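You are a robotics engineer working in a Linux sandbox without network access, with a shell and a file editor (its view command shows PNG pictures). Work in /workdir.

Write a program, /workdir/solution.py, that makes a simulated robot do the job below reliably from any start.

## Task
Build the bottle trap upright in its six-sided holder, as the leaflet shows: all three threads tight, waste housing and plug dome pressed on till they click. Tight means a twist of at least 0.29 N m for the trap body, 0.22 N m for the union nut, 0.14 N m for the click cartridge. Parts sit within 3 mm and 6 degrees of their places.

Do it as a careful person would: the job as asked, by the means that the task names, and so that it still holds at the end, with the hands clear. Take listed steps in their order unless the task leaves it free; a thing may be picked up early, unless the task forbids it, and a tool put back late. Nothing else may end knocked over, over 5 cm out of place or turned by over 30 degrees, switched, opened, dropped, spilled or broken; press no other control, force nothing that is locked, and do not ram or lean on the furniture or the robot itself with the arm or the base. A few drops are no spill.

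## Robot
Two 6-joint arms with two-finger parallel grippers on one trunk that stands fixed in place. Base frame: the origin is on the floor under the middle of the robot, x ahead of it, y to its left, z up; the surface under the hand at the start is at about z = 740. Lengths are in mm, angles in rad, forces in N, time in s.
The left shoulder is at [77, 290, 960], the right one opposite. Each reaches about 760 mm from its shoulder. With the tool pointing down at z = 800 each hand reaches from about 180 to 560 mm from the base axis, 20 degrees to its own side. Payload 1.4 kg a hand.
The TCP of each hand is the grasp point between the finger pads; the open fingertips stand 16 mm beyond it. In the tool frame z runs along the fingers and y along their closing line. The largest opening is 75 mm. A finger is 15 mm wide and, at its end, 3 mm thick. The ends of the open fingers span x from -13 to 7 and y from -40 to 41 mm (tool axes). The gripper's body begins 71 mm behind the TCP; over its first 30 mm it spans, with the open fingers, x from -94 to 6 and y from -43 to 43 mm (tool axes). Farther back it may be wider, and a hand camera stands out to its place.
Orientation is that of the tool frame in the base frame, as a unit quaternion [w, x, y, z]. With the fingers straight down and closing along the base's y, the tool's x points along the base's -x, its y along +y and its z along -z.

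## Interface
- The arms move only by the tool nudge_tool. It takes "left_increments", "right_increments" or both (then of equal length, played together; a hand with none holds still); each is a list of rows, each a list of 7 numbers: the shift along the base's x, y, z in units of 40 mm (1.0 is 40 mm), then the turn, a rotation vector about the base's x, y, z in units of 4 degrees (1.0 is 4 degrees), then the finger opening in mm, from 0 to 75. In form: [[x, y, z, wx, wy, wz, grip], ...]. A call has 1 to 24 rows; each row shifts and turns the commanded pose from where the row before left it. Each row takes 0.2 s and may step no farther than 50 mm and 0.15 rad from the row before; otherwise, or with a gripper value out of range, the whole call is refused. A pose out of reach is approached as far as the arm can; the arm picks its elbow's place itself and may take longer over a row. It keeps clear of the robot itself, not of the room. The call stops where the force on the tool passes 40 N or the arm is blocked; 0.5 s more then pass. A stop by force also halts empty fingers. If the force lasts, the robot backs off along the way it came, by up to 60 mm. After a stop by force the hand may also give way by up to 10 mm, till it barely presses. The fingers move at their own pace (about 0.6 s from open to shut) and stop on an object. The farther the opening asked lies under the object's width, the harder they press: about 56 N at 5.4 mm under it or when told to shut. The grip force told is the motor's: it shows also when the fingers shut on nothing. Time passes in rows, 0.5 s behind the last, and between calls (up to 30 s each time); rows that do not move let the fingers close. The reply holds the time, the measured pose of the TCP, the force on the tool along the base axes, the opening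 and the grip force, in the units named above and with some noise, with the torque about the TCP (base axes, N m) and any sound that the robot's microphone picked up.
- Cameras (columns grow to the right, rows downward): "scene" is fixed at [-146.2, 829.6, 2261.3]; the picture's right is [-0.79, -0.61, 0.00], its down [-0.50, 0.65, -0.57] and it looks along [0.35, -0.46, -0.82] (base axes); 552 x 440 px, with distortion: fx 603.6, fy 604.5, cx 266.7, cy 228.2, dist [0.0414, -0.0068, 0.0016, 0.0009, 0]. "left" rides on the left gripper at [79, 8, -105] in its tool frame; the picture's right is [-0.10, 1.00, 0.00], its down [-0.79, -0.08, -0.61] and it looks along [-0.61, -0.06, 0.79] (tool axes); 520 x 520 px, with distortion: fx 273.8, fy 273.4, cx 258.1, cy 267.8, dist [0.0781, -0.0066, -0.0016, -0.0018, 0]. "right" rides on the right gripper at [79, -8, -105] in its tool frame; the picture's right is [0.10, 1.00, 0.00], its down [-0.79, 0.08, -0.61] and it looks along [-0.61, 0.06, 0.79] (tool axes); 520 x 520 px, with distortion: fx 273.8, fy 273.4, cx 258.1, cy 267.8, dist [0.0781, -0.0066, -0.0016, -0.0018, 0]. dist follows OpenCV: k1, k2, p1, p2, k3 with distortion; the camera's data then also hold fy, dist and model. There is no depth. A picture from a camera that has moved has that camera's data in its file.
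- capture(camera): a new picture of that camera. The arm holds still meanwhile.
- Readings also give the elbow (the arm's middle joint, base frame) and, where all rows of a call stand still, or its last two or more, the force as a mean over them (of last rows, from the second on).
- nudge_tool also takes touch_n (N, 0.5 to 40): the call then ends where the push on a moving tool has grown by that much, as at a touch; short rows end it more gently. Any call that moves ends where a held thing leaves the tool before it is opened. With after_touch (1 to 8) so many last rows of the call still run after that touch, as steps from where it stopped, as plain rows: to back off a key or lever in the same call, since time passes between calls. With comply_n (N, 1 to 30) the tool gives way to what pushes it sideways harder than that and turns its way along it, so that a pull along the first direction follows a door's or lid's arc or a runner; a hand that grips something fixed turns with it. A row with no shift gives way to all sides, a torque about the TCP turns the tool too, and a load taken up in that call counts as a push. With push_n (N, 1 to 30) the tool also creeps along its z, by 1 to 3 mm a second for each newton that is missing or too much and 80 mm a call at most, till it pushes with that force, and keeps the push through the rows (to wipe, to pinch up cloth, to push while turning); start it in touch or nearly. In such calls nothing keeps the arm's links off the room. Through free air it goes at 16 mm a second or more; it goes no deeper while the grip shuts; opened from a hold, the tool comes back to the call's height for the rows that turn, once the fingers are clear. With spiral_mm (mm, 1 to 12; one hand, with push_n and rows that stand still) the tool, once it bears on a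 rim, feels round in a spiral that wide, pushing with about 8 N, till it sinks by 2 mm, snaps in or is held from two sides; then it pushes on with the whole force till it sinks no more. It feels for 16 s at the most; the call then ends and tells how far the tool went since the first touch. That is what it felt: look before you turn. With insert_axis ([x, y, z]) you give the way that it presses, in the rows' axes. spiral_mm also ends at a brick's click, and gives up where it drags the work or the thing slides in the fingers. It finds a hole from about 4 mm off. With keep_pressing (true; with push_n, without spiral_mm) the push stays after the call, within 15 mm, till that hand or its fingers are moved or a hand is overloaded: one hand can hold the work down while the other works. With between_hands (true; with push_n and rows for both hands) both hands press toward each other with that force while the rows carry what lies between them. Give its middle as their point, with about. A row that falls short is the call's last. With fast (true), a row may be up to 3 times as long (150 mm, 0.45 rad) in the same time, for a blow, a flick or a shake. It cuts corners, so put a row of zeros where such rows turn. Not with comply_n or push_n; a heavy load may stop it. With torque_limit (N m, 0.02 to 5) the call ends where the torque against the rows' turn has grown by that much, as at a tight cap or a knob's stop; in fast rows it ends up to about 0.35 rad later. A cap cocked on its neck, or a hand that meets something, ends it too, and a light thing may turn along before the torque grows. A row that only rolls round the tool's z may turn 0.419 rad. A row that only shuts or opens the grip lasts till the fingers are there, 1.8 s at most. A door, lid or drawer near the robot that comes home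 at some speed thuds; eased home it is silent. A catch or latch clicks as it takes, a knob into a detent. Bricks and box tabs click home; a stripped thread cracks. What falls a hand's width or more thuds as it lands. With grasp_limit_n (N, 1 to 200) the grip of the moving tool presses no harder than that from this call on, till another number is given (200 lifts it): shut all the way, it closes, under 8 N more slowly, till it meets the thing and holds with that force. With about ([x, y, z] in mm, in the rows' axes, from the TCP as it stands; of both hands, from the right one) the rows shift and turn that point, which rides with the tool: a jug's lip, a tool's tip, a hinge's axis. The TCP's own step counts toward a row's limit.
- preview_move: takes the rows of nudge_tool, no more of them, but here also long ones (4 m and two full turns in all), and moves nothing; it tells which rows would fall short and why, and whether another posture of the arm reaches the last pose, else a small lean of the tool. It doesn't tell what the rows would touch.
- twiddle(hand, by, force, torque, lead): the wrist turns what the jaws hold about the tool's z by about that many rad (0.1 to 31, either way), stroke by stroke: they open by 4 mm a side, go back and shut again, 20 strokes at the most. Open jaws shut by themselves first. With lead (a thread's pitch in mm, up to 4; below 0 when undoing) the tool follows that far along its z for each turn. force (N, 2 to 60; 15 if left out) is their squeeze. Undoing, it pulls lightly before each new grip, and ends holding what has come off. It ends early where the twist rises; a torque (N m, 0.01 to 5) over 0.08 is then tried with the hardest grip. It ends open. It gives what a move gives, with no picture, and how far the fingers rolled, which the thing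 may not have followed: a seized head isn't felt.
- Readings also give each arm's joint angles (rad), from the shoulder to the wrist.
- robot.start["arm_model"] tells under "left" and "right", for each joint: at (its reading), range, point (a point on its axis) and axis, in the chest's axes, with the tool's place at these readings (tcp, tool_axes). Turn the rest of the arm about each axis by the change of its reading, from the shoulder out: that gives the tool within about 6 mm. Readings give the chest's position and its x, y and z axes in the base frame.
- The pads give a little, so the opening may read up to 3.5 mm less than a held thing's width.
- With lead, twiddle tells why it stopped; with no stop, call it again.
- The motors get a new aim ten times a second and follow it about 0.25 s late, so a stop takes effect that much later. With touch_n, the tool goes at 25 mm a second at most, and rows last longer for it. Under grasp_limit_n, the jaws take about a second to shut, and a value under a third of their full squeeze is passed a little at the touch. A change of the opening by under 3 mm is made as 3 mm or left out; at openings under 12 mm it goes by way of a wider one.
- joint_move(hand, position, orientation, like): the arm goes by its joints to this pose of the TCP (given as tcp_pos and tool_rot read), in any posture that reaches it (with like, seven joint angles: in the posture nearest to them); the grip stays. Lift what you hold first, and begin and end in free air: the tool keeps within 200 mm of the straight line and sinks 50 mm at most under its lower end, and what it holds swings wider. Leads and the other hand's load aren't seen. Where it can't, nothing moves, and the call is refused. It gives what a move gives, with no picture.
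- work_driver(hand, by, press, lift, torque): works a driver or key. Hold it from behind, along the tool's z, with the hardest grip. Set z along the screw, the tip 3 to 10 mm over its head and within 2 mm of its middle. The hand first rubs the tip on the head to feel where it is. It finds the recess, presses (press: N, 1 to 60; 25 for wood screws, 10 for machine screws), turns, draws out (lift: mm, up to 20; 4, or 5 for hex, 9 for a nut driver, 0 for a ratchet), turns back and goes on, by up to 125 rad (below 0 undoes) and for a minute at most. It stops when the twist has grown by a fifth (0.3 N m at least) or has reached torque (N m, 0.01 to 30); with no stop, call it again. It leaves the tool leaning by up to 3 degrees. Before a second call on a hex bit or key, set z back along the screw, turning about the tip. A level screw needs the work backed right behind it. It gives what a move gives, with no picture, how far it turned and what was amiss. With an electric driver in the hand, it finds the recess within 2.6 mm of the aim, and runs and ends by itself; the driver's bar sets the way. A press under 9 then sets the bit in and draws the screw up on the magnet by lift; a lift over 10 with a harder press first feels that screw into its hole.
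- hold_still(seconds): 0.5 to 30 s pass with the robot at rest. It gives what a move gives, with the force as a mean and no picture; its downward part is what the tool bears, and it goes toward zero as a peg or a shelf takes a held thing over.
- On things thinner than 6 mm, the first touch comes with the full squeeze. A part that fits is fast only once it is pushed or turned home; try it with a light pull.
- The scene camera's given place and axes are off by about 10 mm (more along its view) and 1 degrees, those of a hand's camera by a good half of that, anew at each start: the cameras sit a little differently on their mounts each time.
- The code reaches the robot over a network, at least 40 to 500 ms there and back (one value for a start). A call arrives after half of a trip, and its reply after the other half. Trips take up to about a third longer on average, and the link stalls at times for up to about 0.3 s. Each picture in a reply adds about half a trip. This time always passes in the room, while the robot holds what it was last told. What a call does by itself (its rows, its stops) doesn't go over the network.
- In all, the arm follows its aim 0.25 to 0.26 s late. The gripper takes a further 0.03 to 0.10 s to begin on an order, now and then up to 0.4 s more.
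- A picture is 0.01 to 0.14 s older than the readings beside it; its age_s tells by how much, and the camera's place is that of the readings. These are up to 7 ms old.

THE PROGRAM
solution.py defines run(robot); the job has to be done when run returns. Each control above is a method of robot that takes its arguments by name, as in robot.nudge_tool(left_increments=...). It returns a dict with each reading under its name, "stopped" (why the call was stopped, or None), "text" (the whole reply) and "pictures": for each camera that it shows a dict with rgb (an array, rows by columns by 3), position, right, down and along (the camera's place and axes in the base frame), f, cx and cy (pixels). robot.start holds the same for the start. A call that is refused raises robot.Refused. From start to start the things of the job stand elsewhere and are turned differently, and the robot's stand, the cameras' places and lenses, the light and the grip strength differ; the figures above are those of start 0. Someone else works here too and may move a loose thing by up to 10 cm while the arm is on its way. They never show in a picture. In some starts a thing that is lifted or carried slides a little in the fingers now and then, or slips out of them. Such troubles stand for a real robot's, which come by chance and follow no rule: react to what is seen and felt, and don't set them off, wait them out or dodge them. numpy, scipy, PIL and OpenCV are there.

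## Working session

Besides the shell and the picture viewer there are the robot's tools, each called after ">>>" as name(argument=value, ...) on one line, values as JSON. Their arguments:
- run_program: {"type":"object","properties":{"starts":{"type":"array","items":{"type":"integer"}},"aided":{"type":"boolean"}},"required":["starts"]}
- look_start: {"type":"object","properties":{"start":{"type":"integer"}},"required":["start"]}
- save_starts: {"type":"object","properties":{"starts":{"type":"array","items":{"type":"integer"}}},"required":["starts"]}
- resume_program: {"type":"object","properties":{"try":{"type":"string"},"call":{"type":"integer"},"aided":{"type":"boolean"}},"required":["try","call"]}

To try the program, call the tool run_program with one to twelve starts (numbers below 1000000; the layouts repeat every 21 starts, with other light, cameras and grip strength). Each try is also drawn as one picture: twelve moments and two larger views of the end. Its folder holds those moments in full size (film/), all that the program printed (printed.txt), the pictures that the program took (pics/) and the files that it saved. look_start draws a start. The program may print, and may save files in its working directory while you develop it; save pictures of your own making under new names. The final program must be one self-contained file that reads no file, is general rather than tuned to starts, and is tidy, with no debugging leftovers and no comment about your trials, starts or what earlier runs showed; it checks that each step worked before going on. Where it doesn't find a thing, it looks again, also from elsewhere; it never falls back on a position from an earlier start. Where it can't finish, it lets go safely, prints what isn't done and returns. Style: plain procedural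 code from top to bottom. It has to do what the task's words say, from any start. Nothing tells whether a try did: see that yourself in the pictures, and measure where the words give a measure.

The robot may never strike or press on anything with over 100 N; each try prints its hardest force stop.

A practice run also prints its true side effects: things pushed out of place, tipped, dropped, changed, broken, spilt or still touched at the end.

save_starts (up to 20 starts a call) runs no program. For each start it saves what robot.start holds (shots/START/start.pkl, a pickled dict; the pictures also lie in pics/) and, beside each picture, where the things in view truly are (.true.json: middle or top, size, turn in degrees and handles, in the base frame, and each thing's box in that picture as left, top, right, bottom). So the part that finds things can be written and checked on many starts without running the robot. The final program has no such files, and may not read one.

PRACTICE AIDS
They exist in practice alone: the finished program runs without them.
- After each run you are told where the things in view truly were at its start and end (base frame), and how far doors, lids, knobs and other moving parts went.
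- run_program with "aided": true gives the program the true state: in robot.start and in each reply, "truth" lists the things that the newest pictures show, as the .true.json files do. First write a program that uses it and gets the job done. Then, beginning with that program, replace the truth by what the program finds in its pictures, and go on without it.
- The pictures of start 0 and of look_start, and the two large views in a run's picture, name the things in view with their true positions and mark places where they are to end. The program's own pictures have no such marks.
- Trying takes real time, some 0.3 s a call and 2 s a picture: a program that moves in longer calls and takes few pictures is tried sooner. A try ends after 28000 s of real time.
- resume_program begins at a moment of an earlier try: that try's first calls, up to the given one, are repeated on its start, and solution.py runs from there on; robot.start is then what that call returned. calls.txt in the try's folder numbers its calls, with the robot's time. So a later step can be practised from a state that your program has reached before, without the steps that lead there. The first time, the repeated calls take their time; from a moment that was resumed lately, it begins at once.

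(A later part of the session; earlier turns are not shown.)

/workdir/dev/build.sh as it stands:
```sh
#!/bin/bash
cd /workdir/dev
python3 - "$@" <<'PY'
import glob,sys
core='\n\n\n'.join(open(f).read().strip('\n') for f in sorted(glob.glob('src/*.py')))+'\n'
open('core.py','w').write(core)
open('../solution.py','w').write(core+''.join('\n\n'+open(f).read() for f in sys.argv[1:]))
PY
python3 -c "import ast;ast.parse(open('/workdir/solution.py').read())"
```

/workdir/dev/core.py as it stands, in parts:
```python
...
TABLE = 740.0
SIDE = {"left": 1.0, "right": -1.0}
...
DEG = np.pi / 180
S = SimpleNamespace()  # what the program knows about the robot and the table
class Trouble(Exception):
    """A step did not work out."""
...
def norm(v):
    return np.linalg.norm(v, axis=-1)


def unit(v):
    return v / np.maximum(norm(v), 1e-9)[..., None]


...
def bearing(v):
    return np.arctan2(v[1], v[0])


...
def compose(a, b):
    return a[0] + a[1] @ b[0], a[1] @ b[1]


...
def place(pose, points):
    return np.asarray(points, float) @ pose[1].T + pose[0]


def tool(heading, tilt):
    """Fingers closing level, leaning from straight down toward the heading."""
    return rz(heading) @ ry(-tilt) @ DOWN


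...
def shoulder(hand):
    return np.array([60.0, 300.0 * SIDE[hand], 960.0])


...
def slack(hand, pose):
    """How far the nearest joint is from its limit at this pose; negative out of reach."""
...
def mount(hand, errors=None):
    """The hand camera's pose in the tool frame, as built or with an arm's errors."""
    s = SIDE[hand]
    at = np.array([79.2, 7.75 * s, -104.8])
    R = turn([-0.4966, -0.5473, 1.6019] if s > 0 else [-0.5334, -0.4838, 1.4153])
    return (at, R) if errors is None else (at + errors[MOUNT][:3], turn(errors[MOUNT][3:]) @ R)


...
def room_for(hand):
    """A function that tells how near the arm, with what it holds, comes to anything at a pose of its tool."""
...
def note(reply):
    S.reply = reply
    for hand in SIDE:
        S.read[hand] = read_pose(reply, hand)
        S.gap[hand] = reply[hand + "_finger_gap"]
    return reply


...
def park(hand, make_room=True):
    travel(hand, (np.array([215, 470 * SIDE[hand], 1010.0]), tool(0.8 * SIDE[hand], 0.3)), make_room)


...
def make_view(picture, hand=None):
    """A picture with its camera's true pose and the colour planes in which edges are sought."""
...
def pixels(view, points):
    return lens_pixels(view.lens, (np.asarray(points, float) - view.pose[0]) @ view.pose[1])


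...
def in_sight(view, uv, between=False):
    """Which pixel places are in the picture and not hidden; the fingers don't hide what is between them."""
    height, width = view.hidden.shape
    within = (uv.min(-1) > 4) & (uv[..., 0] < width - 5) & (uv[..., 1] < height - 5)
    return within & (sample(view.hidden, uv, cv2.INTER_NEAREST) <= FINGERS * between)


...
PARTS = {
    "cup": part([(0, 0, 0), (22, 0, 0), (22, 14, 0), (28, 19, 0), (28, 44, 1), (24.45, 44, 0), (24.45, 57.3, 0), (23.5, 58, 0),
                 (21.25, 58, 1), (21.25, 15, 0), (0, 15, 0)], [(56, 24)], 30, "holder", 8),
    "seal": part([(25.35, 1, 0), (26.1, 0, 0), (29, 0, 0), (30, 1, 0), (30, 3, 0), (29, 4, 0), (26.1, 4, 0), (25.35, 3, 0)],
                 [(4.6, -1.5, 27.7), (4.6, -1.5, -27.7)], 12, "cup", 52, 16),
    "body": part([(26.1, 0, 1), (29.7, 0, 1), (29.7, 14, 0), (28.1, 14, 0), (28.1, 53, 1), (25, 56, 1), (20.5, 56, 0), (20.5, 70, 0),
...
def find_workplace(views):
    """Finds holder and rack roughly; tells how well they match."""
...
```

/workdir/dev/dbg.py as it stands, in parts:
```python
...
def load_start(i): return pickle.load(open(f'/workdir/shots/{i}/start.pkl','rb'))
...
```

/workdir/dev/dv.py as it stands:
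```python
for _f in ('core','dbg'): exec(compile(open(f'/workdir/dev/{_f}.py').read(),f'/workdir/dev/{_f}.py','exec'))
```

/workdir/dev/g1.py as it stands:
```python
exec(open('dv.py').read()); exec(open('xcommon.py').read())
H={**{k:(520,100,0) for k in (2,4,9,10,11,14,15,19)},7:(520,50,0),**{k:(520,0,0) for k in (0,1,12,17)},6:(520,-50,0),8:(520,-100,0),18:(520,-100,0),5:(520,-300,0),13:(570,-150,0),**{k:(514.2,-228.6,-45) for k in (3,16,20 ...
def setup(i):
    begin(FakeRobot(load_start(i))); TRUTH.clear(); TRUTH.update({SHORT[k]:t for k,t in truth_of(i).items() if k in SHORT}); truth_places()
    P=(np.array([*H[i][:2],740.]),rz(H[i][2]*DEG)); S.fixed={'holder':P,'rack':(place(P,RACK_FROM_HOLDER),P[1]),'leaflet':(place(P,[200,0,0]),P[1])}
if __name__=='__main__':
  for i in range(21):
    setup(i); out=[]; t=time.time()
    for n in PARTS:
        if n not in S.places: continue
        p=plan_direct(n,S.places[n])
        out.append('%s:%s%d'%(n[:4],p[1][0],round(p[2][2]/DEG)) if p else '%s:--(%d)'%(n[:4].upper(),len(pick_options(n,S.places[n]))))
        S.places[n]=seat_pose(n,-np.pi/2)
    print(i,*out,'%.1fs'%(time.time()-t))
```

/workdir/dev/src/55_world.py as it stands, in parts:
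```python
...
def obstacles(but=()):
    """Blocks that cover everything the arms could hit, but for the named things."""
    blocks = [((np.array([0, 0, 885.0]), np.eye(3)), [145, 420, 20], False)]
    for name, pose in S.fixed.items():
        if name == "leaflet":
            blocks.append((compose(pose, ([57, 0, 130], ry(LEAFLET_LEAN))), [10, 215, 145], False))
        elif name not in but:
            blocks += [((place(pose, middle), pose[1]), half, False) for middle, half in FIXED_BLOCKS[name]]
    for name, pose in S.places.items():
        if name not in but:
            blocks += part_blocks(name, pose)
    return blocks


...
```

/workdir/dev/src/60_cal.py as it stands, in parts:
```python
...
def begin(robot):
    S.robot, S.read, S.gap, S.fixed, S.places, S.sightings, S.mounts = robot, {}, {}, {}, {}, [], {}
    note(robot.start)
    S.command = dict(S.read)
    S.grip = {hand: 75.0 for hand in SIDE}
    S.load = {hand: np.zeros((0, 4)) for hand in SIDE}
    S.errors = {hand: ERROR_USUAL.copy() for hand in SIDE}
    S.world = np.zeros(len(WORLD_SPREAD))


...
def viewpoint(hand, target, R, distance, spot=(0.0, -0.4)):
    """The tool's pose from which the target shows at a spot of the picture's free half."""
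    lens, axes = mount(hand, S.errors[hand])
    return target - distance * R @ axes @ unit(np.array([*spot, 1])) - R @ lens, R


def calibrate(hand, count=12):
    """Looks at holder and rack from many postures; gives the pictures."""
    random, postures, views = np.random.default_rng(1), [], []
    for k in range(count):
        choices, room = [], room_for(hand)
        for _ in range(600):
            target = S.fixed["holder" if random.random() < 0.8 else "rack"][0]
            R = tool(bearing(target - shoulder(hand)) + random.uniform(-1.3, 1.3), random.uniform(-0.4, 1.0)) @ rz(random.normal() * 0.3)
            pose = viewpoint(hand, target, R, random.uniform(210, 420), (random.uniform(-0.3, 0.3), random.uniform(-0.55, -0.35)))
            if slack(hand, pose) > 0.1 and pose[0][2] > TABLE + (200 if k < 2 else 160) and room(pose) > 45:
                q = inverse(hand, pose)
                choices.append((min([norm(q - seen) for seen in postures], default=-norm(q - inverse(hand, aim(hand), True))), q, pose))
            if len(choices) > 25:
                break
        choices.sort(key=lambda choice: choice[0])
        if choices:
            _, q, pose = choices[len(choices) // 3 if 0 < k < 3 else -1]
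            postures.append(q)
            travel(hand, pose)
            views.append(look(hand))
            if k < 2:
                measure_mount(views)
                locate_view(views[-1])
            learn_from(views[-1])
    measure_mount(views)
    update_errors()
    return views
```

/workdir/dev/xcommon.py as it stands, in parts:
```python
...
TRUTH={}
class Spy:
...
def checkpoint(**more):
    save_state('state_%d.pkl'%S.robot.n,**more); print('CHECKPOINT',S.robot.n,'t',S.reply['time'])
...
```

View /workdir/dev/a.png

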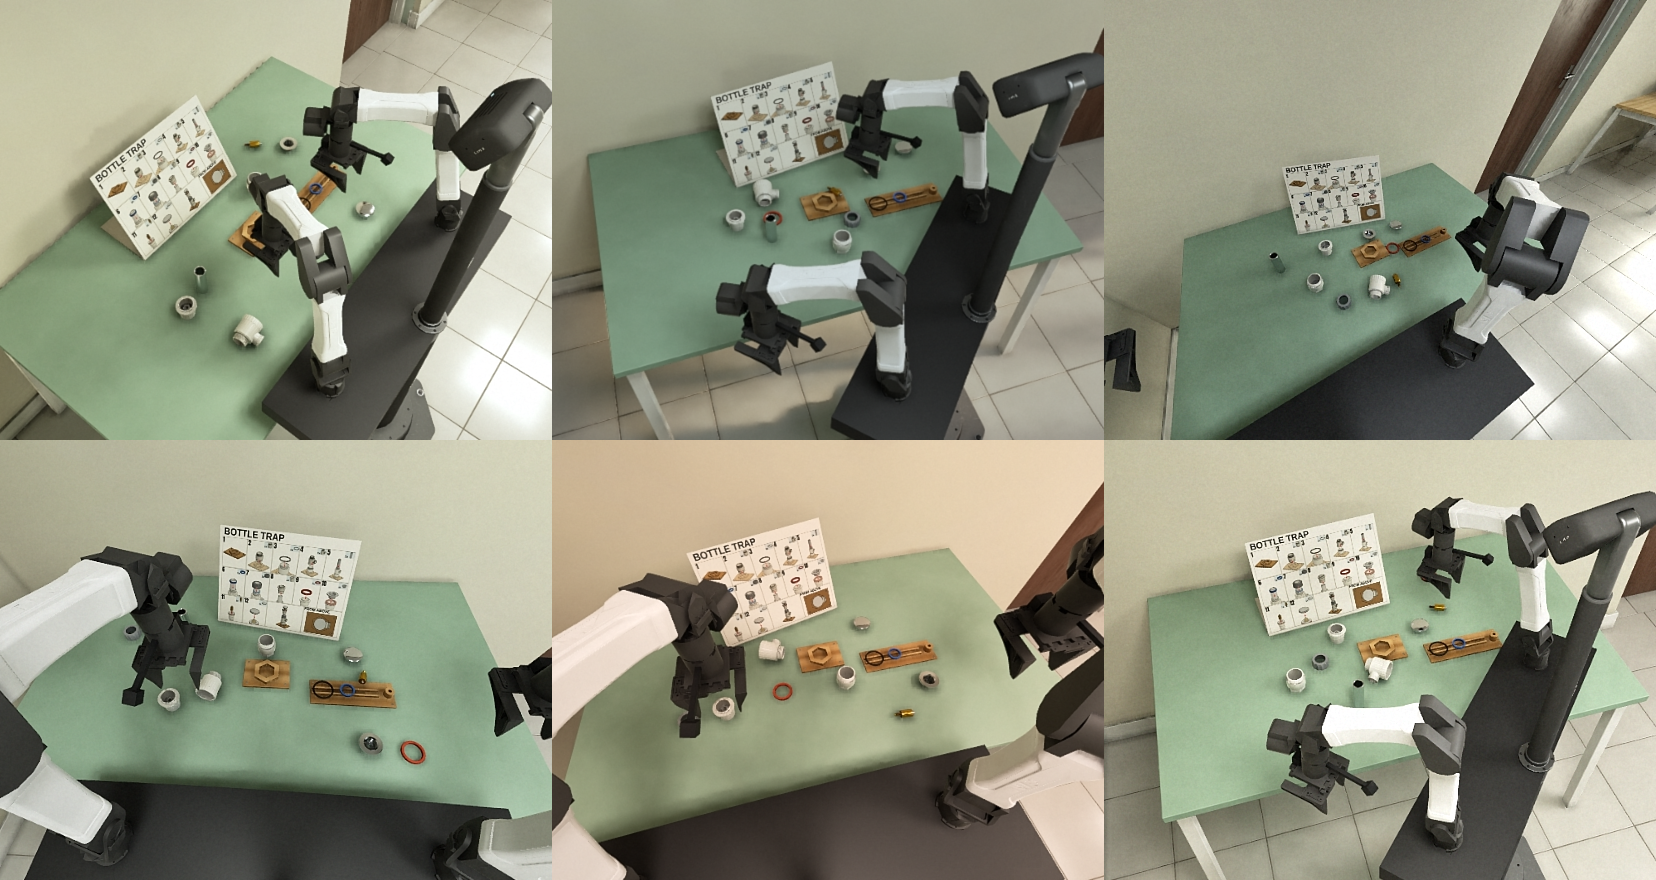

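```bash
cd /workdir/dev; df -h /workdir | tail -1; cat > src/65_survey.py <<'E'
# ---------------------------------------------------------------- finding the parts

def view_of(target, distance, earlier=()):
    """Takes a picture of a spot on the table, from a side from which the earlier ones don't show it."""
    sights = [unit(target - view.pose[0]) for view in earlier if norm(target - view.pose[0]) < 1.5 * distance and in_sight(view, pixels(view, [target]))[0]]
    choices = []
    for hand in SIDE:
        room = room_for(hand)
        for aside in np.arange(-75, 76, 15) * DEG:
            for tilt, farther in ((0, 1), (12, 1), (24, 1), (36, 1), (24, 1.25), (36, 1.25), (36, 1.5), (0, 1.25), (-15, 1)):
                pose = viewpoint(hand, target, tool(bearing(target - shoulder(hand)) + aside, tilt * DEG), farther * distance, (0, -0.45))
                if slack(hand, pose) > 0.1 and room(pose) > 30:
                    sight = unit(target - place(pose, mount(hand)[0]))
                    novelty = min([norm(sight - seen) for seen in sights] + [0.6])
                    choices.append((novelty - 0.6 * farther - 0.1 * abs(aside) - 0.005 * abs(tilt - 24) - norm(target - shoulder(hand)) / 2000, hand, pose))
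    if not choices:
        raise Trouble("a spot on the table can't be looked at")
    _, hand, pose = max(choices, key=lambda choice: choice[0])
    S.grip[hand] = 75.0
    travel(hand, pose)
    return look(hand)


def look_round(earlier):
    """Pictures of all the table round the holder, of each spot from two sides."""
    views = []
    for y in (400, 135, -135, -400):
        for x in (-160, -160, 140, 140):
            views.append(view_of(place(S.fixed["holder"], [x, y, 0]), 320, views))
            learn_from(views[-1])
    return views
E
python3 - <<'E'
p='src/55_world.py'; s=open(p).read()
s=s.replace('''    for name, pose in S.fixed.items():
        if name == "leaflet":''','''    if S.unseen:
        blocks.append(((np.array([0, 0, TABLE]), np.eye(3)), [1000, 1000, PARTS["tube"].height], False))
    for name, pose in S.fixed.items():
        if name == "leaflet":''')
open(p,'w').write(s)
p='src/60_cal.py'; s=open(p).read()
s=s.replace('''    note(robot.start)
''','''    S.built, S.hold, S.unseen = [], {}, True
    note(robot.start)
''')
s=s.replace("and room(pose) > 45:","and room(pose) > 35:")
open(p,'w').write(s)
E
cat > e6.py <<'E'
def run(robot):
    t=time.process_time(); begin(Spy(robot))
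    for h in SIDE: park(h)
    v=look('scene'); print('match',find_workplace([v]))
    views=[]
    for h in SIDE: views+=calibrate(h); park(h)
    before=dict(TRUTH); print('cpu',time.process_time()-t,S.reply['time'],S.robot.n)
    views+=look_round(views)
    for h in SIDE: park(h)
    look('scene')
    print('cpu',time.process_time()-t,S.reply['time'],S.robot.n,'holder',S.fixed['holder'][0],len(S.sightings),[n for n in before if norm(np.subtract(before[n]['centre'],TRUTH[n]['centre']))>5])
    checkpoint()
E
./build.sh xcommon.py e6.py; python3 - <<'E'
exec(open('g1.py').read().split("if __name__")[0])
for i in (0,3,5,13):
    setup(i); S.places={}
    for h in SIDE: S.command[h]=S.read[h]=(np.array([215, 470 * SIDE[h], 1010.0]), tool(0.8 * SIDE[h], 0.3))
    def travel(hand,pose): S.command[hand]=S.read[hand]=pose; print(hand[0],pose[0].round(),end='; ')
    def look(hand):
        st=load_start(0)['pictures'][hand]; p=compose(S.read[hand],mount(hand)); st.update(position=p[0],right=p[1][:,0],down=p[1][:,1],along=p[1][:,2]); return make_view(st,hand)
    learn_from=lambda v:None
    t=time.time(); look_round([]); print(time.time()-t)
E
```

```text
/dev/vda        252G  2.5G   79G   3% /
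l [285. 374. 930.]; l [300. 452. 930.]; l [582. 386. 930.]; l [592. 304. 910.]; l [290. 173. 930.]; l [358. 215. 930.]; l [583. 156. 930.]; l [558.  77. 910.]; r [ 290. -173.  930.]; r [292. -93. 930.]; r [ 583. -156.  930.]; r [ 602. -237.  910.]; r [ 285. -374.  930.]; r [ 300. -452.  930.]; r [ 582. -386.  930.]; r [ 592. -304.  910.]; 0.5241062641143799
l [569. 191. 910.]; l [620. 266. 910.]; Traceback (most recent call last):
  File "<stdin>", line 9, in <module>
  File "/workdir/dev/core.py", line 1093, in look_round
    views.append(view_of(place(S.fixed["holder"], [x, y, 0]), 320, views))
                 ~~~~~~~^^^^^^^^^^^^^^^^^^^^^^^^^^^^^^^^^^^^^^^^^^^^^^^^^
  File "/workdir/dev/core.py", line 1081, in view_of
    raise Trouble("a spot on the table can't be looked at")
Trouble: a spot on the table can't be looked at
```

```bash
cd /workdir/dev; python3 - <<'E'
p='src/65_survey.py'; s=open(p).read()
a=s.index('    choices = []'); b=s.index('    _, hand, pose')
s=s[:a]+'''    choices = []
    for hand in SIDE:
        room = room_for(hand)
        for aside in np.arange(-75, 76, 15) * DEG:
            for tilt, farther in ((-15, 1), (0, 1), (12, 1), (24, 1), (36, 1), (0, 1.25), (24, 1.25), (36, 1.25), (36, 1.6), (48, 1.6), (48, 2.1)):
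                pose = viewpoint(hand, target, tool(bearing(target - shoulder(hand)) + aside, tilt * DEG), farther * distance, (0, -0.45))
                if slack(hand, pose) > 0.1 and room(pose) > 30:
                    sight = unit(target - place(pose, mount(hand)[0]))
                    novelty = min([norm(sight - seen) for seen in sights] + [0.6])
                    choices.append((2 * novelty - farther - 0.1 * abs(aside) - 0.01 * abs(tilt - 24) - norm(target - shoulder(hand)) / 2000, hand, pose))
    if not choices:
        raise Trouble("a spot on the table can't be looked at")
'''+s[b:]
open(p,'w').write(s)
E
./build.sh xcommon.py e6.py; python3 - <<'E'
exec(open('g1.py').read().split("if __name__")[0])
for i in (0,3,5,13):
    setup(i); S.places={}
    for h in SIDE: S.command[h]=S.read[h]=(np.array([215, 470 * SIDE[h], 1010.0]), tool(0.8 * SIDE[h], 0.3))
    def travel(hand,pose): S.command[hand]=S.read[hand]=pose; print(hand[0],pose[0].round(),end='; ')
    def look(hand):
        st=load_start(0)['pictures'][hand]; p=compose(S.read[hand],mount(hand)); st.update(position=p[0],right=p[1][:,0],down=p[1][:,1],along=p[1][:,2]); return make_view(st,hand)
    learn_from=lambda v:None
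    t=time.time(); look_round([]); print(time.time()-t)
E
```

```text
l [285. 374. 930.]; l [300. 452. 930.]; l [582. 386. 930.]; l [592. 304. 910.]; l [290. 173. 930.]; l [358. 215. 930.]; l [583. 156. 930.]; l [558.  77. 910.]; r [ 290. -173.  930.]; r [292. -93. 930.]; r [ 583. -156.  930.]; r [ 602. -237.  910.]; r [ 285. -374.  930.]; r [ 300. -452.  930.]; r [ 582. -386.  930.]; r [ 592. -304.  910.]; 0.5933377742767334
l [569. 191. 910.]; l [620. 266. 910.]; r [ 592. -142.  973.]; r [ 592. -142.  973.]; r [429. -63. 930.]; r [426.  17. 930.]; r [ 592. -244.  910.]; r [ 613. -301.  910.]; r [ 231. -238.  930.]; r [ 245. -159.  930.]; r [ 441. -402.  930.]; r [ 498. -346.  930.]; r [ 148. -448.  938.]; l [ 105. -221.  962.]; r [ 252. -625.  930.]; r [ 352. -579.  943.]; 0.5018699169158936
l [294. 144. 930.]; l [365. 179. 930.]; l [548. 137. 910.]; l [607. 205. 910.]; r [ 287. -197.  930.]; r [ 296. -118.  930.]; r [ 582. -182.  930.]; r [ 597. -264.  910.]; r [ 288. -402.  930.]; r [ 352. -356.  930.]; r [ 582. -417.  930.]; r [ 598. -336.  910.]; r [ 287. -668.  930.]; r [ 392. -627.  930.]; r [ 491. -644.  962.]; r [ 563. -634.  910.]; 0.5096848011016846
l [331. 261. 930.]; l [380. 324. 930.]; l [593. 258. 910.]; l [613. 316. 910.]; r [348. -65. 930.]; r [422. -94. 930.]; r [602. -62. 910.]; l [398.  49. 973.]; r [ 331. -288.  930.]; r [ 368. -218.  930.]; r [ 593. -287.  910.]; r [ 609. -346.  910.]; r [ 346. -503.  930.]; r [ 418. -471.  930.]; r [ 601. -507.  910.]; r [ 534. -579.  962.]; 0.5134642124176025
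```

```bash
cd /workdir/dev; python3 - <<'E'
p='src/65_survey.py'; s=open(p).read()
s=s.replace("    for hand in SIDE:\n        room = room_for(hand)\n        for aside","    for hand in (hand for hand in SIDE if target[1] * SIDE[hand] > -150):\n        room = room_for(hand)\n        for aside")
open(p,'w').write(s)
E
./build.sh xcommon.py e6.py
```

```text
(no output)
```

>>> run_program(starts=[0,1,2,3,4,5,6,7,8,9,10], aided=true)

```text
start 0: the program ran to its end; ended at 186 s after 88 calls; force stops 0; side effects: none; picture: runs/037_start0/film.png
truly, at the start (base frame, mm): trap cup middle [625.0, -140.0, 769.0], turned -100.0 degrees; cup seal middle [465.0, -167.0, 756.0], turned -90.0 degrees; dip tube middle [521.0, 242.0, 790.0], turned -168.0 degrees; cone washer middle [465.0, -246.0, 758.0], turned -94.0 degrees; basin gasket middle [527.0, -456.0, 744.0], turned 50.0 degrees; waste strainer middle [648.0, -352.0, 751.0], turned -124.0 degrees; trap body middle [323.0, 280.0, 766.0], turned -175.0 degrees; union nut middle [422.0, -81.0, 752.0], turned -147.0 degrees; waste housing middle [505.0, 324.0, 764.0], turned 59.0 degrees; click cartridge middle [747.0, -283.0, 751.0], turned 42.0 degrees; plug dome middle [298.0, -276.0, 751.0], turned -166.0 degrees
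truly, at the end (base frame, mm): trap cup middle [625.0, -140.0, 769.0], turned -100.0 degrees; cup seal middle [465.0, -167.0, 756.0], turned -90.0 degrees; dip tube middle [521.0, 242.0, 790.0], turned -168.0 degrees; cone washer middle [465.0, -246.0, 758.0], turned -94.0 degrees; basin gasket middle [527.0, -456.0, 744.0], turned 50.0 degrees; waste strainer middle [648.0, -352.0, 751.0], turned -124.0 degrees; trap body middle [323.0, 280.0, 766.0], turned -175.0 degrees; union nut middle [422.0, -81.0, 752.0], turned -147.0 degrees; waste housing middle [505.0, 324.0, 764.0], turned 59.0 degrees; click cartridge middle [747.0, -283.0, 751.0], turned 42.0 degrees; plug dome middle [298.0, -276.0, 751.0], turned -166.0 degrees
match 0.8986550569534302
cpu 4.287703442 114.6 53
cpu 7.120466199 185.0 88 holder [505.08  -4.63 740.  ] 47 []
CHECKPOINT 88 t 185.0

start 1: the program ran to its end; ended at 145 s after 88 calls; force stops 0; side effects: none; picture: runs/037_start1/film.png
truly, at the start (base frame, mm): trap cup middle [553.0, 189.0, 769.0], turned -149.0 degrees; cup seal middle [465.0, -167.0, 756.0], turned -90.0 degrees; dip tube middle [597.0, 370.0, 790.0], turned 178.0 degrees; cone washer middle [469.0, -237.0, 758.0], turned -91.0 degrees; basin gasket middle [352.0, -49.0, 744.0], turned 95.0 degrees; waste strainer middle [397.0, 38.0, 751.0], turned -173.0 degrees; trap body middle [317.0, 142.0, 766.0], turned 79.0 degrees; union nut middle [507.0, 373.0, 752.0], turned 146.0 degrees; waste housing middle [463.0, 271.0, 764.0], turned -91.0 degrees; click cartridge middle [644.0, -232.0, 751.0], turned 151.0 degrees; plug dome middle [672.0, -414.0, 751.0], turned 20.0 degrees
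truly, at the end (base frame, mm): trap cup middle [553.0, 189.0, 769.0], turned -149.0 degrees; cup seal middle [465.0, -167.0, 756.0], turned -90.0 degrees; dip tube middle [597.0, 370.0, 790.0], turned 178.0 degrees; cone washer middle [469.0, -237.0, 758.0], turned -91.0 degrees; basin gasket middle [352.0, -49.0, 744.0], turned 95.0 degrees; waste strainer middle [397.0, 38.0, 751.0], turned -173.0 degrees; trap body middle [317.0, 142.0, 766.0], turned 79.0 degrees; union nut middle [507.0, 373.0, 752.0], turned 146.0 degrees; waste housing middle [463.0, 271.0, 764.0], turned -91.0 degrees; click cartridge middle [644.0, -232.0, 751.0], turned 151.0 degrees; plug dome middle [672.0, -414.0, 751.0], turned 20.0 degrees
match 0.8679584860801697
cpu 4.596056997 92.5 53
cpu 7.348733335 144.6 88 holder [519.99  -0.74 740.  ] 49 []
CHECKPOINT 88 t 144.6

start 2: the program ran to its end; ended at 176 s after 90 calls; force stops 0; side effects: none; picture: runs/037_start2/film.png
truly, at the start (base frame, mm): trap cup middle [345.0, 480.0, 769.0], turned 66.0 degrees; cup seal middle [460.0, -67.0, 756.0], turned -90.0 degrees; dip tube middle [500.0, 250.0, 790.0], turned -41.0 degrees; cone washer middle [465.0, -135.0, 758.0], turned -90.0 degrees; basin gasket middle [271.0, -179.0, 744.0], turned 97.0 degrees; trap body middle [365.0, 134.0, 766.0], turned -43.0 degrees; union nut middle [499.0, 351.0, 752.0], turned 89.0 degrees; waste housing middle [709.0, 383.0, 764.0], turned -10.0 degrees; click cartridge middle [545.0, -31.0, 751.0], turned -23.0 degrees; plug dome middle [347.0, -50.0, 751.0], turned -135.0 degrees
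truly, at the end (base frame, mm): trap cup middle [345.0, 480.0, 769.0], turned 66.0 degrees; cup seal middle [460.0, -67.0, 756.0], turned -90.0 degrees; dip tube middle [500.0, 250.0, 790.0], turned -41.0 degrees; cone washer middle [465.0, -135.0, 758.0], turned -90.0 degrees; basin gasket middle [271.0, -179.0, 744.0], turned 97.0 degrees; waste strainer middle [773.0, -229.0, 751.0], turned -117.0 degrees; trap body middle [365.0, 134.0, 766.0], turned -43.0 degrees; union nut middle [499.0, 351.0, 752.0], turned 89.0 degrees; waste housing middle [709.0, 383.0, 764.0], turned -10.0 degrees; click cartridge middle [545.0, -31.0, 751.0], turned -23.0 degrees; plug dome middle [347.0, -50.0, 751.0], turned -135.0 degrees
match 0.8623789548873901
cpu 4.763556964 111.0 55
cpu 7.53068633 175.1 90 holder [511.48 100.3  740.  ] 54 []
CHECKPOINT 90 t 175.1

start 3: the program ran to its end; ended at 148 s after 89 calls; force stops 0; side effects: none; picture: runs/037_start3/film.png
truly, at the start (base frame, mm): trap cup middle [386.0, -95.0, 769.0], turned 112.0 degrees; cup seal middle [356.0, -299.0, 756.0], turned -138.0 degrees; dip tube middle [588.0, -27.0, 790.0], turned 158.0 degrees; cone washer middle [304.0, -354.0, 758.0], turned -135.0 degrees; basin gasket middle [626.0, -97.0, 744.0], turned -161.0 degrees; waste strainer middle [438.0, -432.0, 751.0], turned 71.0 degrees; trap body middle [686.0, -160.0, 766.0], turned -142.0 degrees; union nut middle [402.0, -204.0, 752.0], turned -18.0 degrees; waste housing middle [711.0, -22.0, 764.0], turned 124.0 degrees; click cartridge middle [501.0, -279.0, 759.0], turned -12.0 degrees; plug dome middle [382.0, -580.0, 751.0], turned 154.0 degrees; leaflet middle [751.0, -384.0, 873.0], turned -126.0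 degrees
truly, at the end (base frame, mm): trap cup middle [386.0, -95.0, 769.0], turned 112.0 degrees; cup seal middle [356.0, -299.0, 756.0], turned -138.0 degrees; dip tube middle [588.0, -27.0, 790.0], turned 158.0 degrees; cone washer middle [304.0, -354.0, 758.0], turned -135.0 degrees; basin gasket middle [626.0, -97.0, 744.0], turned -161.0 degrees; waste strainer middle [438.0, -432.0, 751.0], turned 71.0 degrees; trap body middle [686.0, -160.0, 766.0], turned -142.0 degrees; union nut middle [402.0, -204.0, 752.0], turned -18.0 degrees; waste housing middle [711.0, -22.0, 764.0], turned 124.0 degrees; click cartridge middle [501.0, -279.0, 759.0], turned -12.0 degrees; plug dome middle [382.0, -580.0, 751.0], turned 154.0 degrees
match 0.8739414215087891
cpu 4.8211124960000005 90.1 54
cpu 7.288692495 147.3 89 holder [ 509.11 -218.01  740.  ] 48 []
CHECKPOINT 89 t 147.3

start 4: the program ran to its end; ended at 174 s after 88 calls; force stops 0; side effects: none; picture: runs/037_start4/film.png
truly, at the start (base frame, mm): trap cup middle [582.0, 220.0, 769.0], turned -92.0 degrees; cup seal middle [465.0, -67.0, 756.0], turned -90.0 degrees; dip tube middle [535.0, 350.0, 790.0], turned 80.0 degrees; cone washer middle [461.0, -156.0, 758.0], turned -90.0 degrees; basin gasket middle [565.0, -330.0, 744.0], turned -114.0 degrees; waste strainer middle [386.0, 62.0, 751.0], turned -11.0 degrees; trap body middle [376.0, 333.0, 766.0], turned -132.0 degrees; union nut middle [645.0, 116.0, 752.0], turned 27.0 degrees; waste housing middle [482.0, 447.0, 764.0], turned -172.0 degrees; click cartridge middle [638.0, -213.0, 751.0], turned 82.0 degrees; plug dome middle [599.0, -86.0, 751.0], turned -59.0 degrees
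truly, at the end (base frame, mm): trap cup middle [582.0, 220.0, 769.0], turned -92.0 degrees; cup seal middle [465.0, -67.0, 756.0], turned -90.0 degrees; dip tube middle [535.0, 350.0, 790.0], turned 80.0 degrees; cone washer middle [461.0, -156.0, 758.0], turned -90.0 degrees; basin gasket middle [565.0, -330.0, 744.0], turned -114.0 degrees; waste strainer middle [386.0, 62.0, 751.0], turned -11.0 degrees; trap body middle [376.0, 333.0, 766.0], turned -132.0 degrees; union nut middle [645.0, 116.0, 752.0], turned 27.0 degrees; waste housing middle [482.0, 447.0, 764.0], turned -172.0 degrees; click cartridge middle [638.0, -213.0, 751.0], turned 82.0 degrees; plug dome middle [599.0, -86.0, 751.0], turned -59.0 degrees
match 0.8857228755950928
cpu 4.715766846 108.2 53
cpu 7.392909864 173.5 88 holder [512.77  98.77 740.  ] 53 []
CHECKPOINT 88 t 173.5

start 5: the program ran to its end; ended at 169 s after 91 calls; force stops 0; side effects: none; picture: runs/037_start5/film.png
truly, at the start (base frame, mm): trap cup middle [475.0, -46.0, 769.0], turned -173.0 degrees; cup seal middle [465.0, -467.0, 756.0], turned -90.0 degrees; dip tube middle [613.0, 56.0, 790.0], turned 111.0 degrees; cone washer middle [461.0, -548.0, 758.0], turned -91.0 degrees; basin gasket middle [496.0, -399.0, 744.0], turned -138.0 degrees; waste strainer middle [606.0, -340.0, 751.0], turned -37.0 degrees; trap body middle [349.0, -246.0, 766.0], turned -126.0 degrees; union nut middle [368.0, -114.0, 752.0], turned -121.0 degrees; waste housing middle [614.0, -137.0, 764.0], turned -87.0 degrees; click cartridge middle [352.0, -328.0, 751.0], turned 168.0 degrees; plug dome middle [599.0, -479.0, 751.0], turned 100.0 degrees
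truly, at the end (base frame, mm): trap cup middle [475.0, -46.0, 769.0], turned -173.0 degrees; cup seal middle [465.0, -467.0, 756.0], turned -90.0 degrees; dip tube middle [613.0, 56.0, 790.0], turned 111.0 degrees; cone washer middle [461.0, -548.0, 758.0], turned -91.0 degrees; basin gasket middle [496.0, -399.0, 744.0], turned -138.0 degrees; waste strainer middle [606.0, -340.0, 751.0], turned -37.0 degrees; trap body middle [349.0, -246.0, 766.0], turned -126.0 degrees; union nut middle [368.0, -114.0, 752.0], turned -121.0 degrees; waste housing middle [614.0, -137.0, 764.0], turned -87.0 degrees; click cartridge middle [352.0, -328.0, 751.0], turned 168.0 degrees; plug dome middle [599.0, -479.0, 751.0], turned 100.0 degrees
match 0.7915834188461304
cpu 4.8971441780000005 103.1 56
cpu 7.359879696 168.6 91 holder [ 506.68 -325.27  740.  ] 51 []
CHECKPOINT 91 t 168.6

start 6: the program ran to its end; ended at 161 s after 89 calls; force stops 0; side effects: none; picture: runs/037_start6/film.png
truly, at the start (base frame, mm): trap cup middle [423.0, 323.0, 769.0], turned 143.0 degrees; cup seal middle [465.0, -217.0, 756.0], turned -90.0 degrees; dip tube middle [541.0, 202.0, 790.0], turned -17.0 degrees; cone washer middle [465.0, -285.0, 758.0], turned -90.0 degrees; basin gasket middle [306.0, -375.0, 744.0], turned -24.0 degrees; waste strainer middle [486.0, -496.0, 751.0], turned 85.0 degrees; trap body middle [622.0, 280.0, 766.0], turned -111.0 degrees; union nut middle [398.0, -103.0, 752.0], turned -11.0 degrees; waste housing middle [501.0, 125.0, 764.0], turned 10.0 degrees; click cartridge middle [552.0, -179.0, 751.0], turned 142.0 degrees; plug dome middle [656.0, -409.0, 751.0], turned 177.0 degrees
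truly, at the end (base frame, mm): trap cup middle [423.0, 323.0, 769.0], turned 143.0 degrees; cup seal middle [465.0, -217.0, 756.0], turned -90.0 degrees; dip tube middle [541.0, 202.0, 790.0], turned -17.0 degrees; cone washer middle [465.0, -285.0, 758.0], turned -90.0 degrees; basin gasket middle [306.0, -375.0, 744.0], turned -24.0 degrees; waste strainer middle [486.0, -496.0, 751.0], turned 85.0 degrees; trap body middle [622.0, 280.0, 766.0], turned -111.0 degrees; union nut middle [398.0, -103.0, 752.0], turned -11.0 degrees; waste housing middle [501.0, 125.0, 764.0], turned 10.0 degrees; click cartridge middle [552.0, -179.0, 751.0], turned 142.0 degrees; plug dome middle [656.0, -409.0, 751.0], turned 177.0 degrees
match 0.8969687223434448
cpu 4.703373274 99.7 54
cpu 7.236880343 161.0 89 holder [517.45 -63.45 740.  ] 47 []
CHECKPOINT 89 t 161.0

start 7: the program ran to its end; ended at 158 s after 88 calls; force stops 0; side effects: none; picture: runs/037_start7/film.png
truly, at the start (base frame, mm): trap cup middle [608.0, 56.0, 769.0], turned -25.0 degrees; cup seal middle [465.0, -117.0, 756.0], turned -90.0 degrees; dip tube middle [674.0, 326.0, 790.0], turned -163.0 degrees; cone washer middle [465.0, -185.0, 758.0], turned -90.0 degrees; basin gasket middle [301.0, -336.0, 744.0], turned 102.0 degrees; waste strainer middle [310.0, -229.0, 751.0], turned 171.0 degrees; trap body middle [458.0, 217.0, 766.0], turned 78.0 degrees; union nut middle [655.0, 511.0, 752.0], turned -8.0 degrees; waste housing middle [401.0, 313.0, 764.0], turned -43.0 degrees; click cartridge middle [517.0, -238.0, 753.0], turned 35.0 degrees; plug dome middle [599.0, -217.0, 751.0], turned -65.0 degrees
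truly, at the end (base frame, mm): trap cup middle [608.0, 56.0, 769.0], turned -25.0 degrees; cup seal middle [465.0, -117.0, 756.0], turned -90.0 degrees; dip tube middle [674.0, 326.0, 790.0], turned -163.0 degrees; cone washer middle [465.0, -185.0, 758.0], turned -90.0 degrees; basin gasket middle [301.0, -336.0, 744.0], turned 102.0 degrees; waste strainer middle [310.0, -229.0, 751.0], turned 171.0 degrees; trap body middle [458.0, 217.0, 766.0], turned 78.0 degrees; union nut middle [655.0, 511.0, 752.0], turned -8.0 degrees; waste housing middle [401.0, 313.0, 764.0], turned -43.0 degrees; click cartridge middle [517.0, -238.0, 753.0], turned 35.0 degrees; plug dome middle [599.0, -217.0, 751.0], turned -65.0 degrees
match 0.8777922987937927
cpu 4.573300079 99.6 53
cpu 6.9727757420000005 157.7 88 holder [534.36  42.8  740.  ] 45 []
CHECKPOINT 88 t 157.7

start 8: the program ran to its end; ended at 152 s after 89 calls; force stops 0; side effects: none; picture: runs/037_start8/film.png
truly, at the start (base frame, mm): trap cup middle [455.0, 152.0, 769.0], turned 176.0 degrees; cup seal middle [465.0, -267.0, 756.0], turned -90.0 degrees; dip tube middle [610.0, 33.0, 790.0], turned 149.0 degrees; cone washer middle [465.0, -335.0, 758.0], turned -90.0 degrees; basin gasket middle [626.0, -143.0, 744.0], turned 111.0 degrees; waste strainer middle [579.0, -257.0, 751.0], turned 128.0 degrees; trap body middle [329.0, 227.0, 766.0], turned -176.0 degrees; union nut middle [332.0, -91.0, 752.0], turned 150.0 degrees; waste housing middle [646.0, 179.0, 764.0], turned 34.0 degrees; click cartridge middle [341.0, -212.0, 751.0], turned 105.0 degrees; plug dome middle [376.0, -508.0, 751.0], turned 77.0 degrees
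truly, at the end (base frame, mm): trap cup middle [455.0, 152.0, 769.0], turned 176.0 degrees; cup seal middle [465.0, -267.0, 756.0], turned -90.0 degrees; dip tube middle [610.0, 33.0, 790.0], turned 149.0 degrees; cone washer middle [465.0, -335.0, 758.0], turned -90.0 degrees; basin gasket middle [626.0, -143.0, 744.0], turned 111.0 degrees; waste strainer middle [579.0, -257.0, 751.0], turned 128.0 degrees; trap body middle [329.0, 227.0, 766.0], turned -176.0 degrees; union nut middle [332.0, -91.0, 752.0], turned 150.0 degrees; waste housing middle [646.0, 179.0, 764.0], turned 34.0 degrees; click cartridge middle [341.0, -212.0, 751.0], turned 105.0 degrees; plug dome middle [376.0, -508.0, 751.0], turned 77.0 degrees
match 0.8440101742744446
cpu 4.7691223019999995 97.2 54
cpu 7.138461639 151.7 89 holder [513.6  -93.78 740.  ] 48 []
CHECKPOINT 89 t 151.7

start 9: the program ran to its end; ended at 136 s after 88 calls; force stops 0; side effects: none; picture: runs/037_start9/film.png
truly, at the start (base frame, mm): trap cup middle [362.0, 163.0, 769.0], turned -175.0 degrees; cup seal middle [470.0, -62.0, 756.0], turned -95.0 degrees; dip tube middle [588.0, 248.0, 790.0], turned -116.0 degrees; cone washer middle [464.0, -142.0, 758.0], turned -94.0 degrees; basin gasket middle [703.0, -251.0, 744.0], turned -15.0 degrees; waste strainer middle [615.0, 162.0, 751.0], turned 172.0 degrees; trap body middle [498.0, 329.0, 766.0], turned 106.0 degrees; union nut middle [389.0, 471.0, 752.0], turned -122.0 degrees; waste housing middle [520.0, 455.0, 764.0], turned 14.0 degrees; click cartridge middle [509.0, 31.0, 759.0], turned 168.0 degrees; plug dome middle [619.0, -26.0, 751.0], turned -5.0 degrees
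truly, at the end (base frame, mm): trap cup middle [362.0, 163.0, 769.0], turned -175.0 degrees; cup seal middle [470.0, -62.0, 756.0], turned -95.0 degrees; dip tube middle [588.0, 248.0, 790.0], turned -116.0 degrees; cone washer middle [464.0, -142.0, 758.0], turned -94.0 degrees; basin gasket middle [703.0, -251.0, 744.0], turned -15.0 degrees; waste strainer middle [615.0, 162.0, 751.0], turned 172.0 degrees; trap body middle [498.0, 329.0, 766.0], turned 106.0 degrees; union nut middle [389.0, 471.0, 752.0], turned -122.0 degrees; waste housing middle [520.0, 455.0, 764.0], turned 14.0 degrees; click cartridge middle [509.0, 31.0, 759.0], turned 168.0 degrees; plug dome middle [619.0, -26.0, 751.0], turned -5.0 degrees
match 0.8376486897468567
cpu 4.680032279000001 85.8 53
cpu 7.487316659 136.2 88 holder [526.03 103.79 740.  ] 52 []
CHECKPOINT 88 t 136.2

start 10: the program ran to its end; ended at 154 s after 89 calls; force stops 0; side effects: none; picture: runs/037_start10/film.png
truly, at the start (base frame, mm): trap cup middle [409.0, 144.0, 769.0], turned 0.0 degrees; cup seal middle [465.0, -67.0, 756.0], turned -90.0 degrees; dip tube middle [450.0, 490.0, 790.0], turned 126.0 degrees; cone washer middle [464.0, -146.0, 758.0], turned -94.0 degrees; basin gasket middle [580.0, 222.0, 744.0], turned -67.0 degrees; waste strainer middle [304.0, -155.0, 751.0], turned -145.0 degrees; trap body middle [399.0, 356.0, 766.0], turned -52.0 degrees; union nut middle [480.0, 259.0, 752.0], turned -167.0 degrees; waste housing middle [516.0, 377.0, 764.0], turned 66.0 degrees; click cartridge middle [674.0, -302.0, 751.0], turned 10.0 degrees; plug dome middle [587.0, -36.0, 751.0], turned 156.0 degrees
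truly, at the end (base frame, mm): trap cup middle [409.0, 144.0, 769.0], turned 0.0 degrees; cup seal middle [465.0, -67.0, 756.0], turned -90.0 degrees; dip tube middle [450.0, 490.0, 790.0], turned 126.0 degrees; cone washer middle [464.0, -146.0, 758.0], turned -94.0 degrees; basin gasket middle [580.0, 222.0, 744.0], turned -67.0 degrees; waste strainer middle [304.0, -155.0, 751.0], turned -145.0 degrees; trap body middle [399.0, 356.0, 766.0], turned -52.0 degrees; union nut middle [480.0, 259.0, 752.0], turned -167.0 degrees; waste housing middle [516.0, 377.0, 764.0], turned 66.0 degrees; click cartridge middle [674.0, -302.0, 751.0], turned 10.0 degrees; plug dome middle [587.0, -36.0, 751.0], turned 156.0 degrees
match 0.8908841609954834
cpu 4.867609670999999 98.1 54
cpu 7.627521475 153.4 89 holder [522.31  92.35 740.  ] 54 []
CHECKPOINT 89 t 153.4
```

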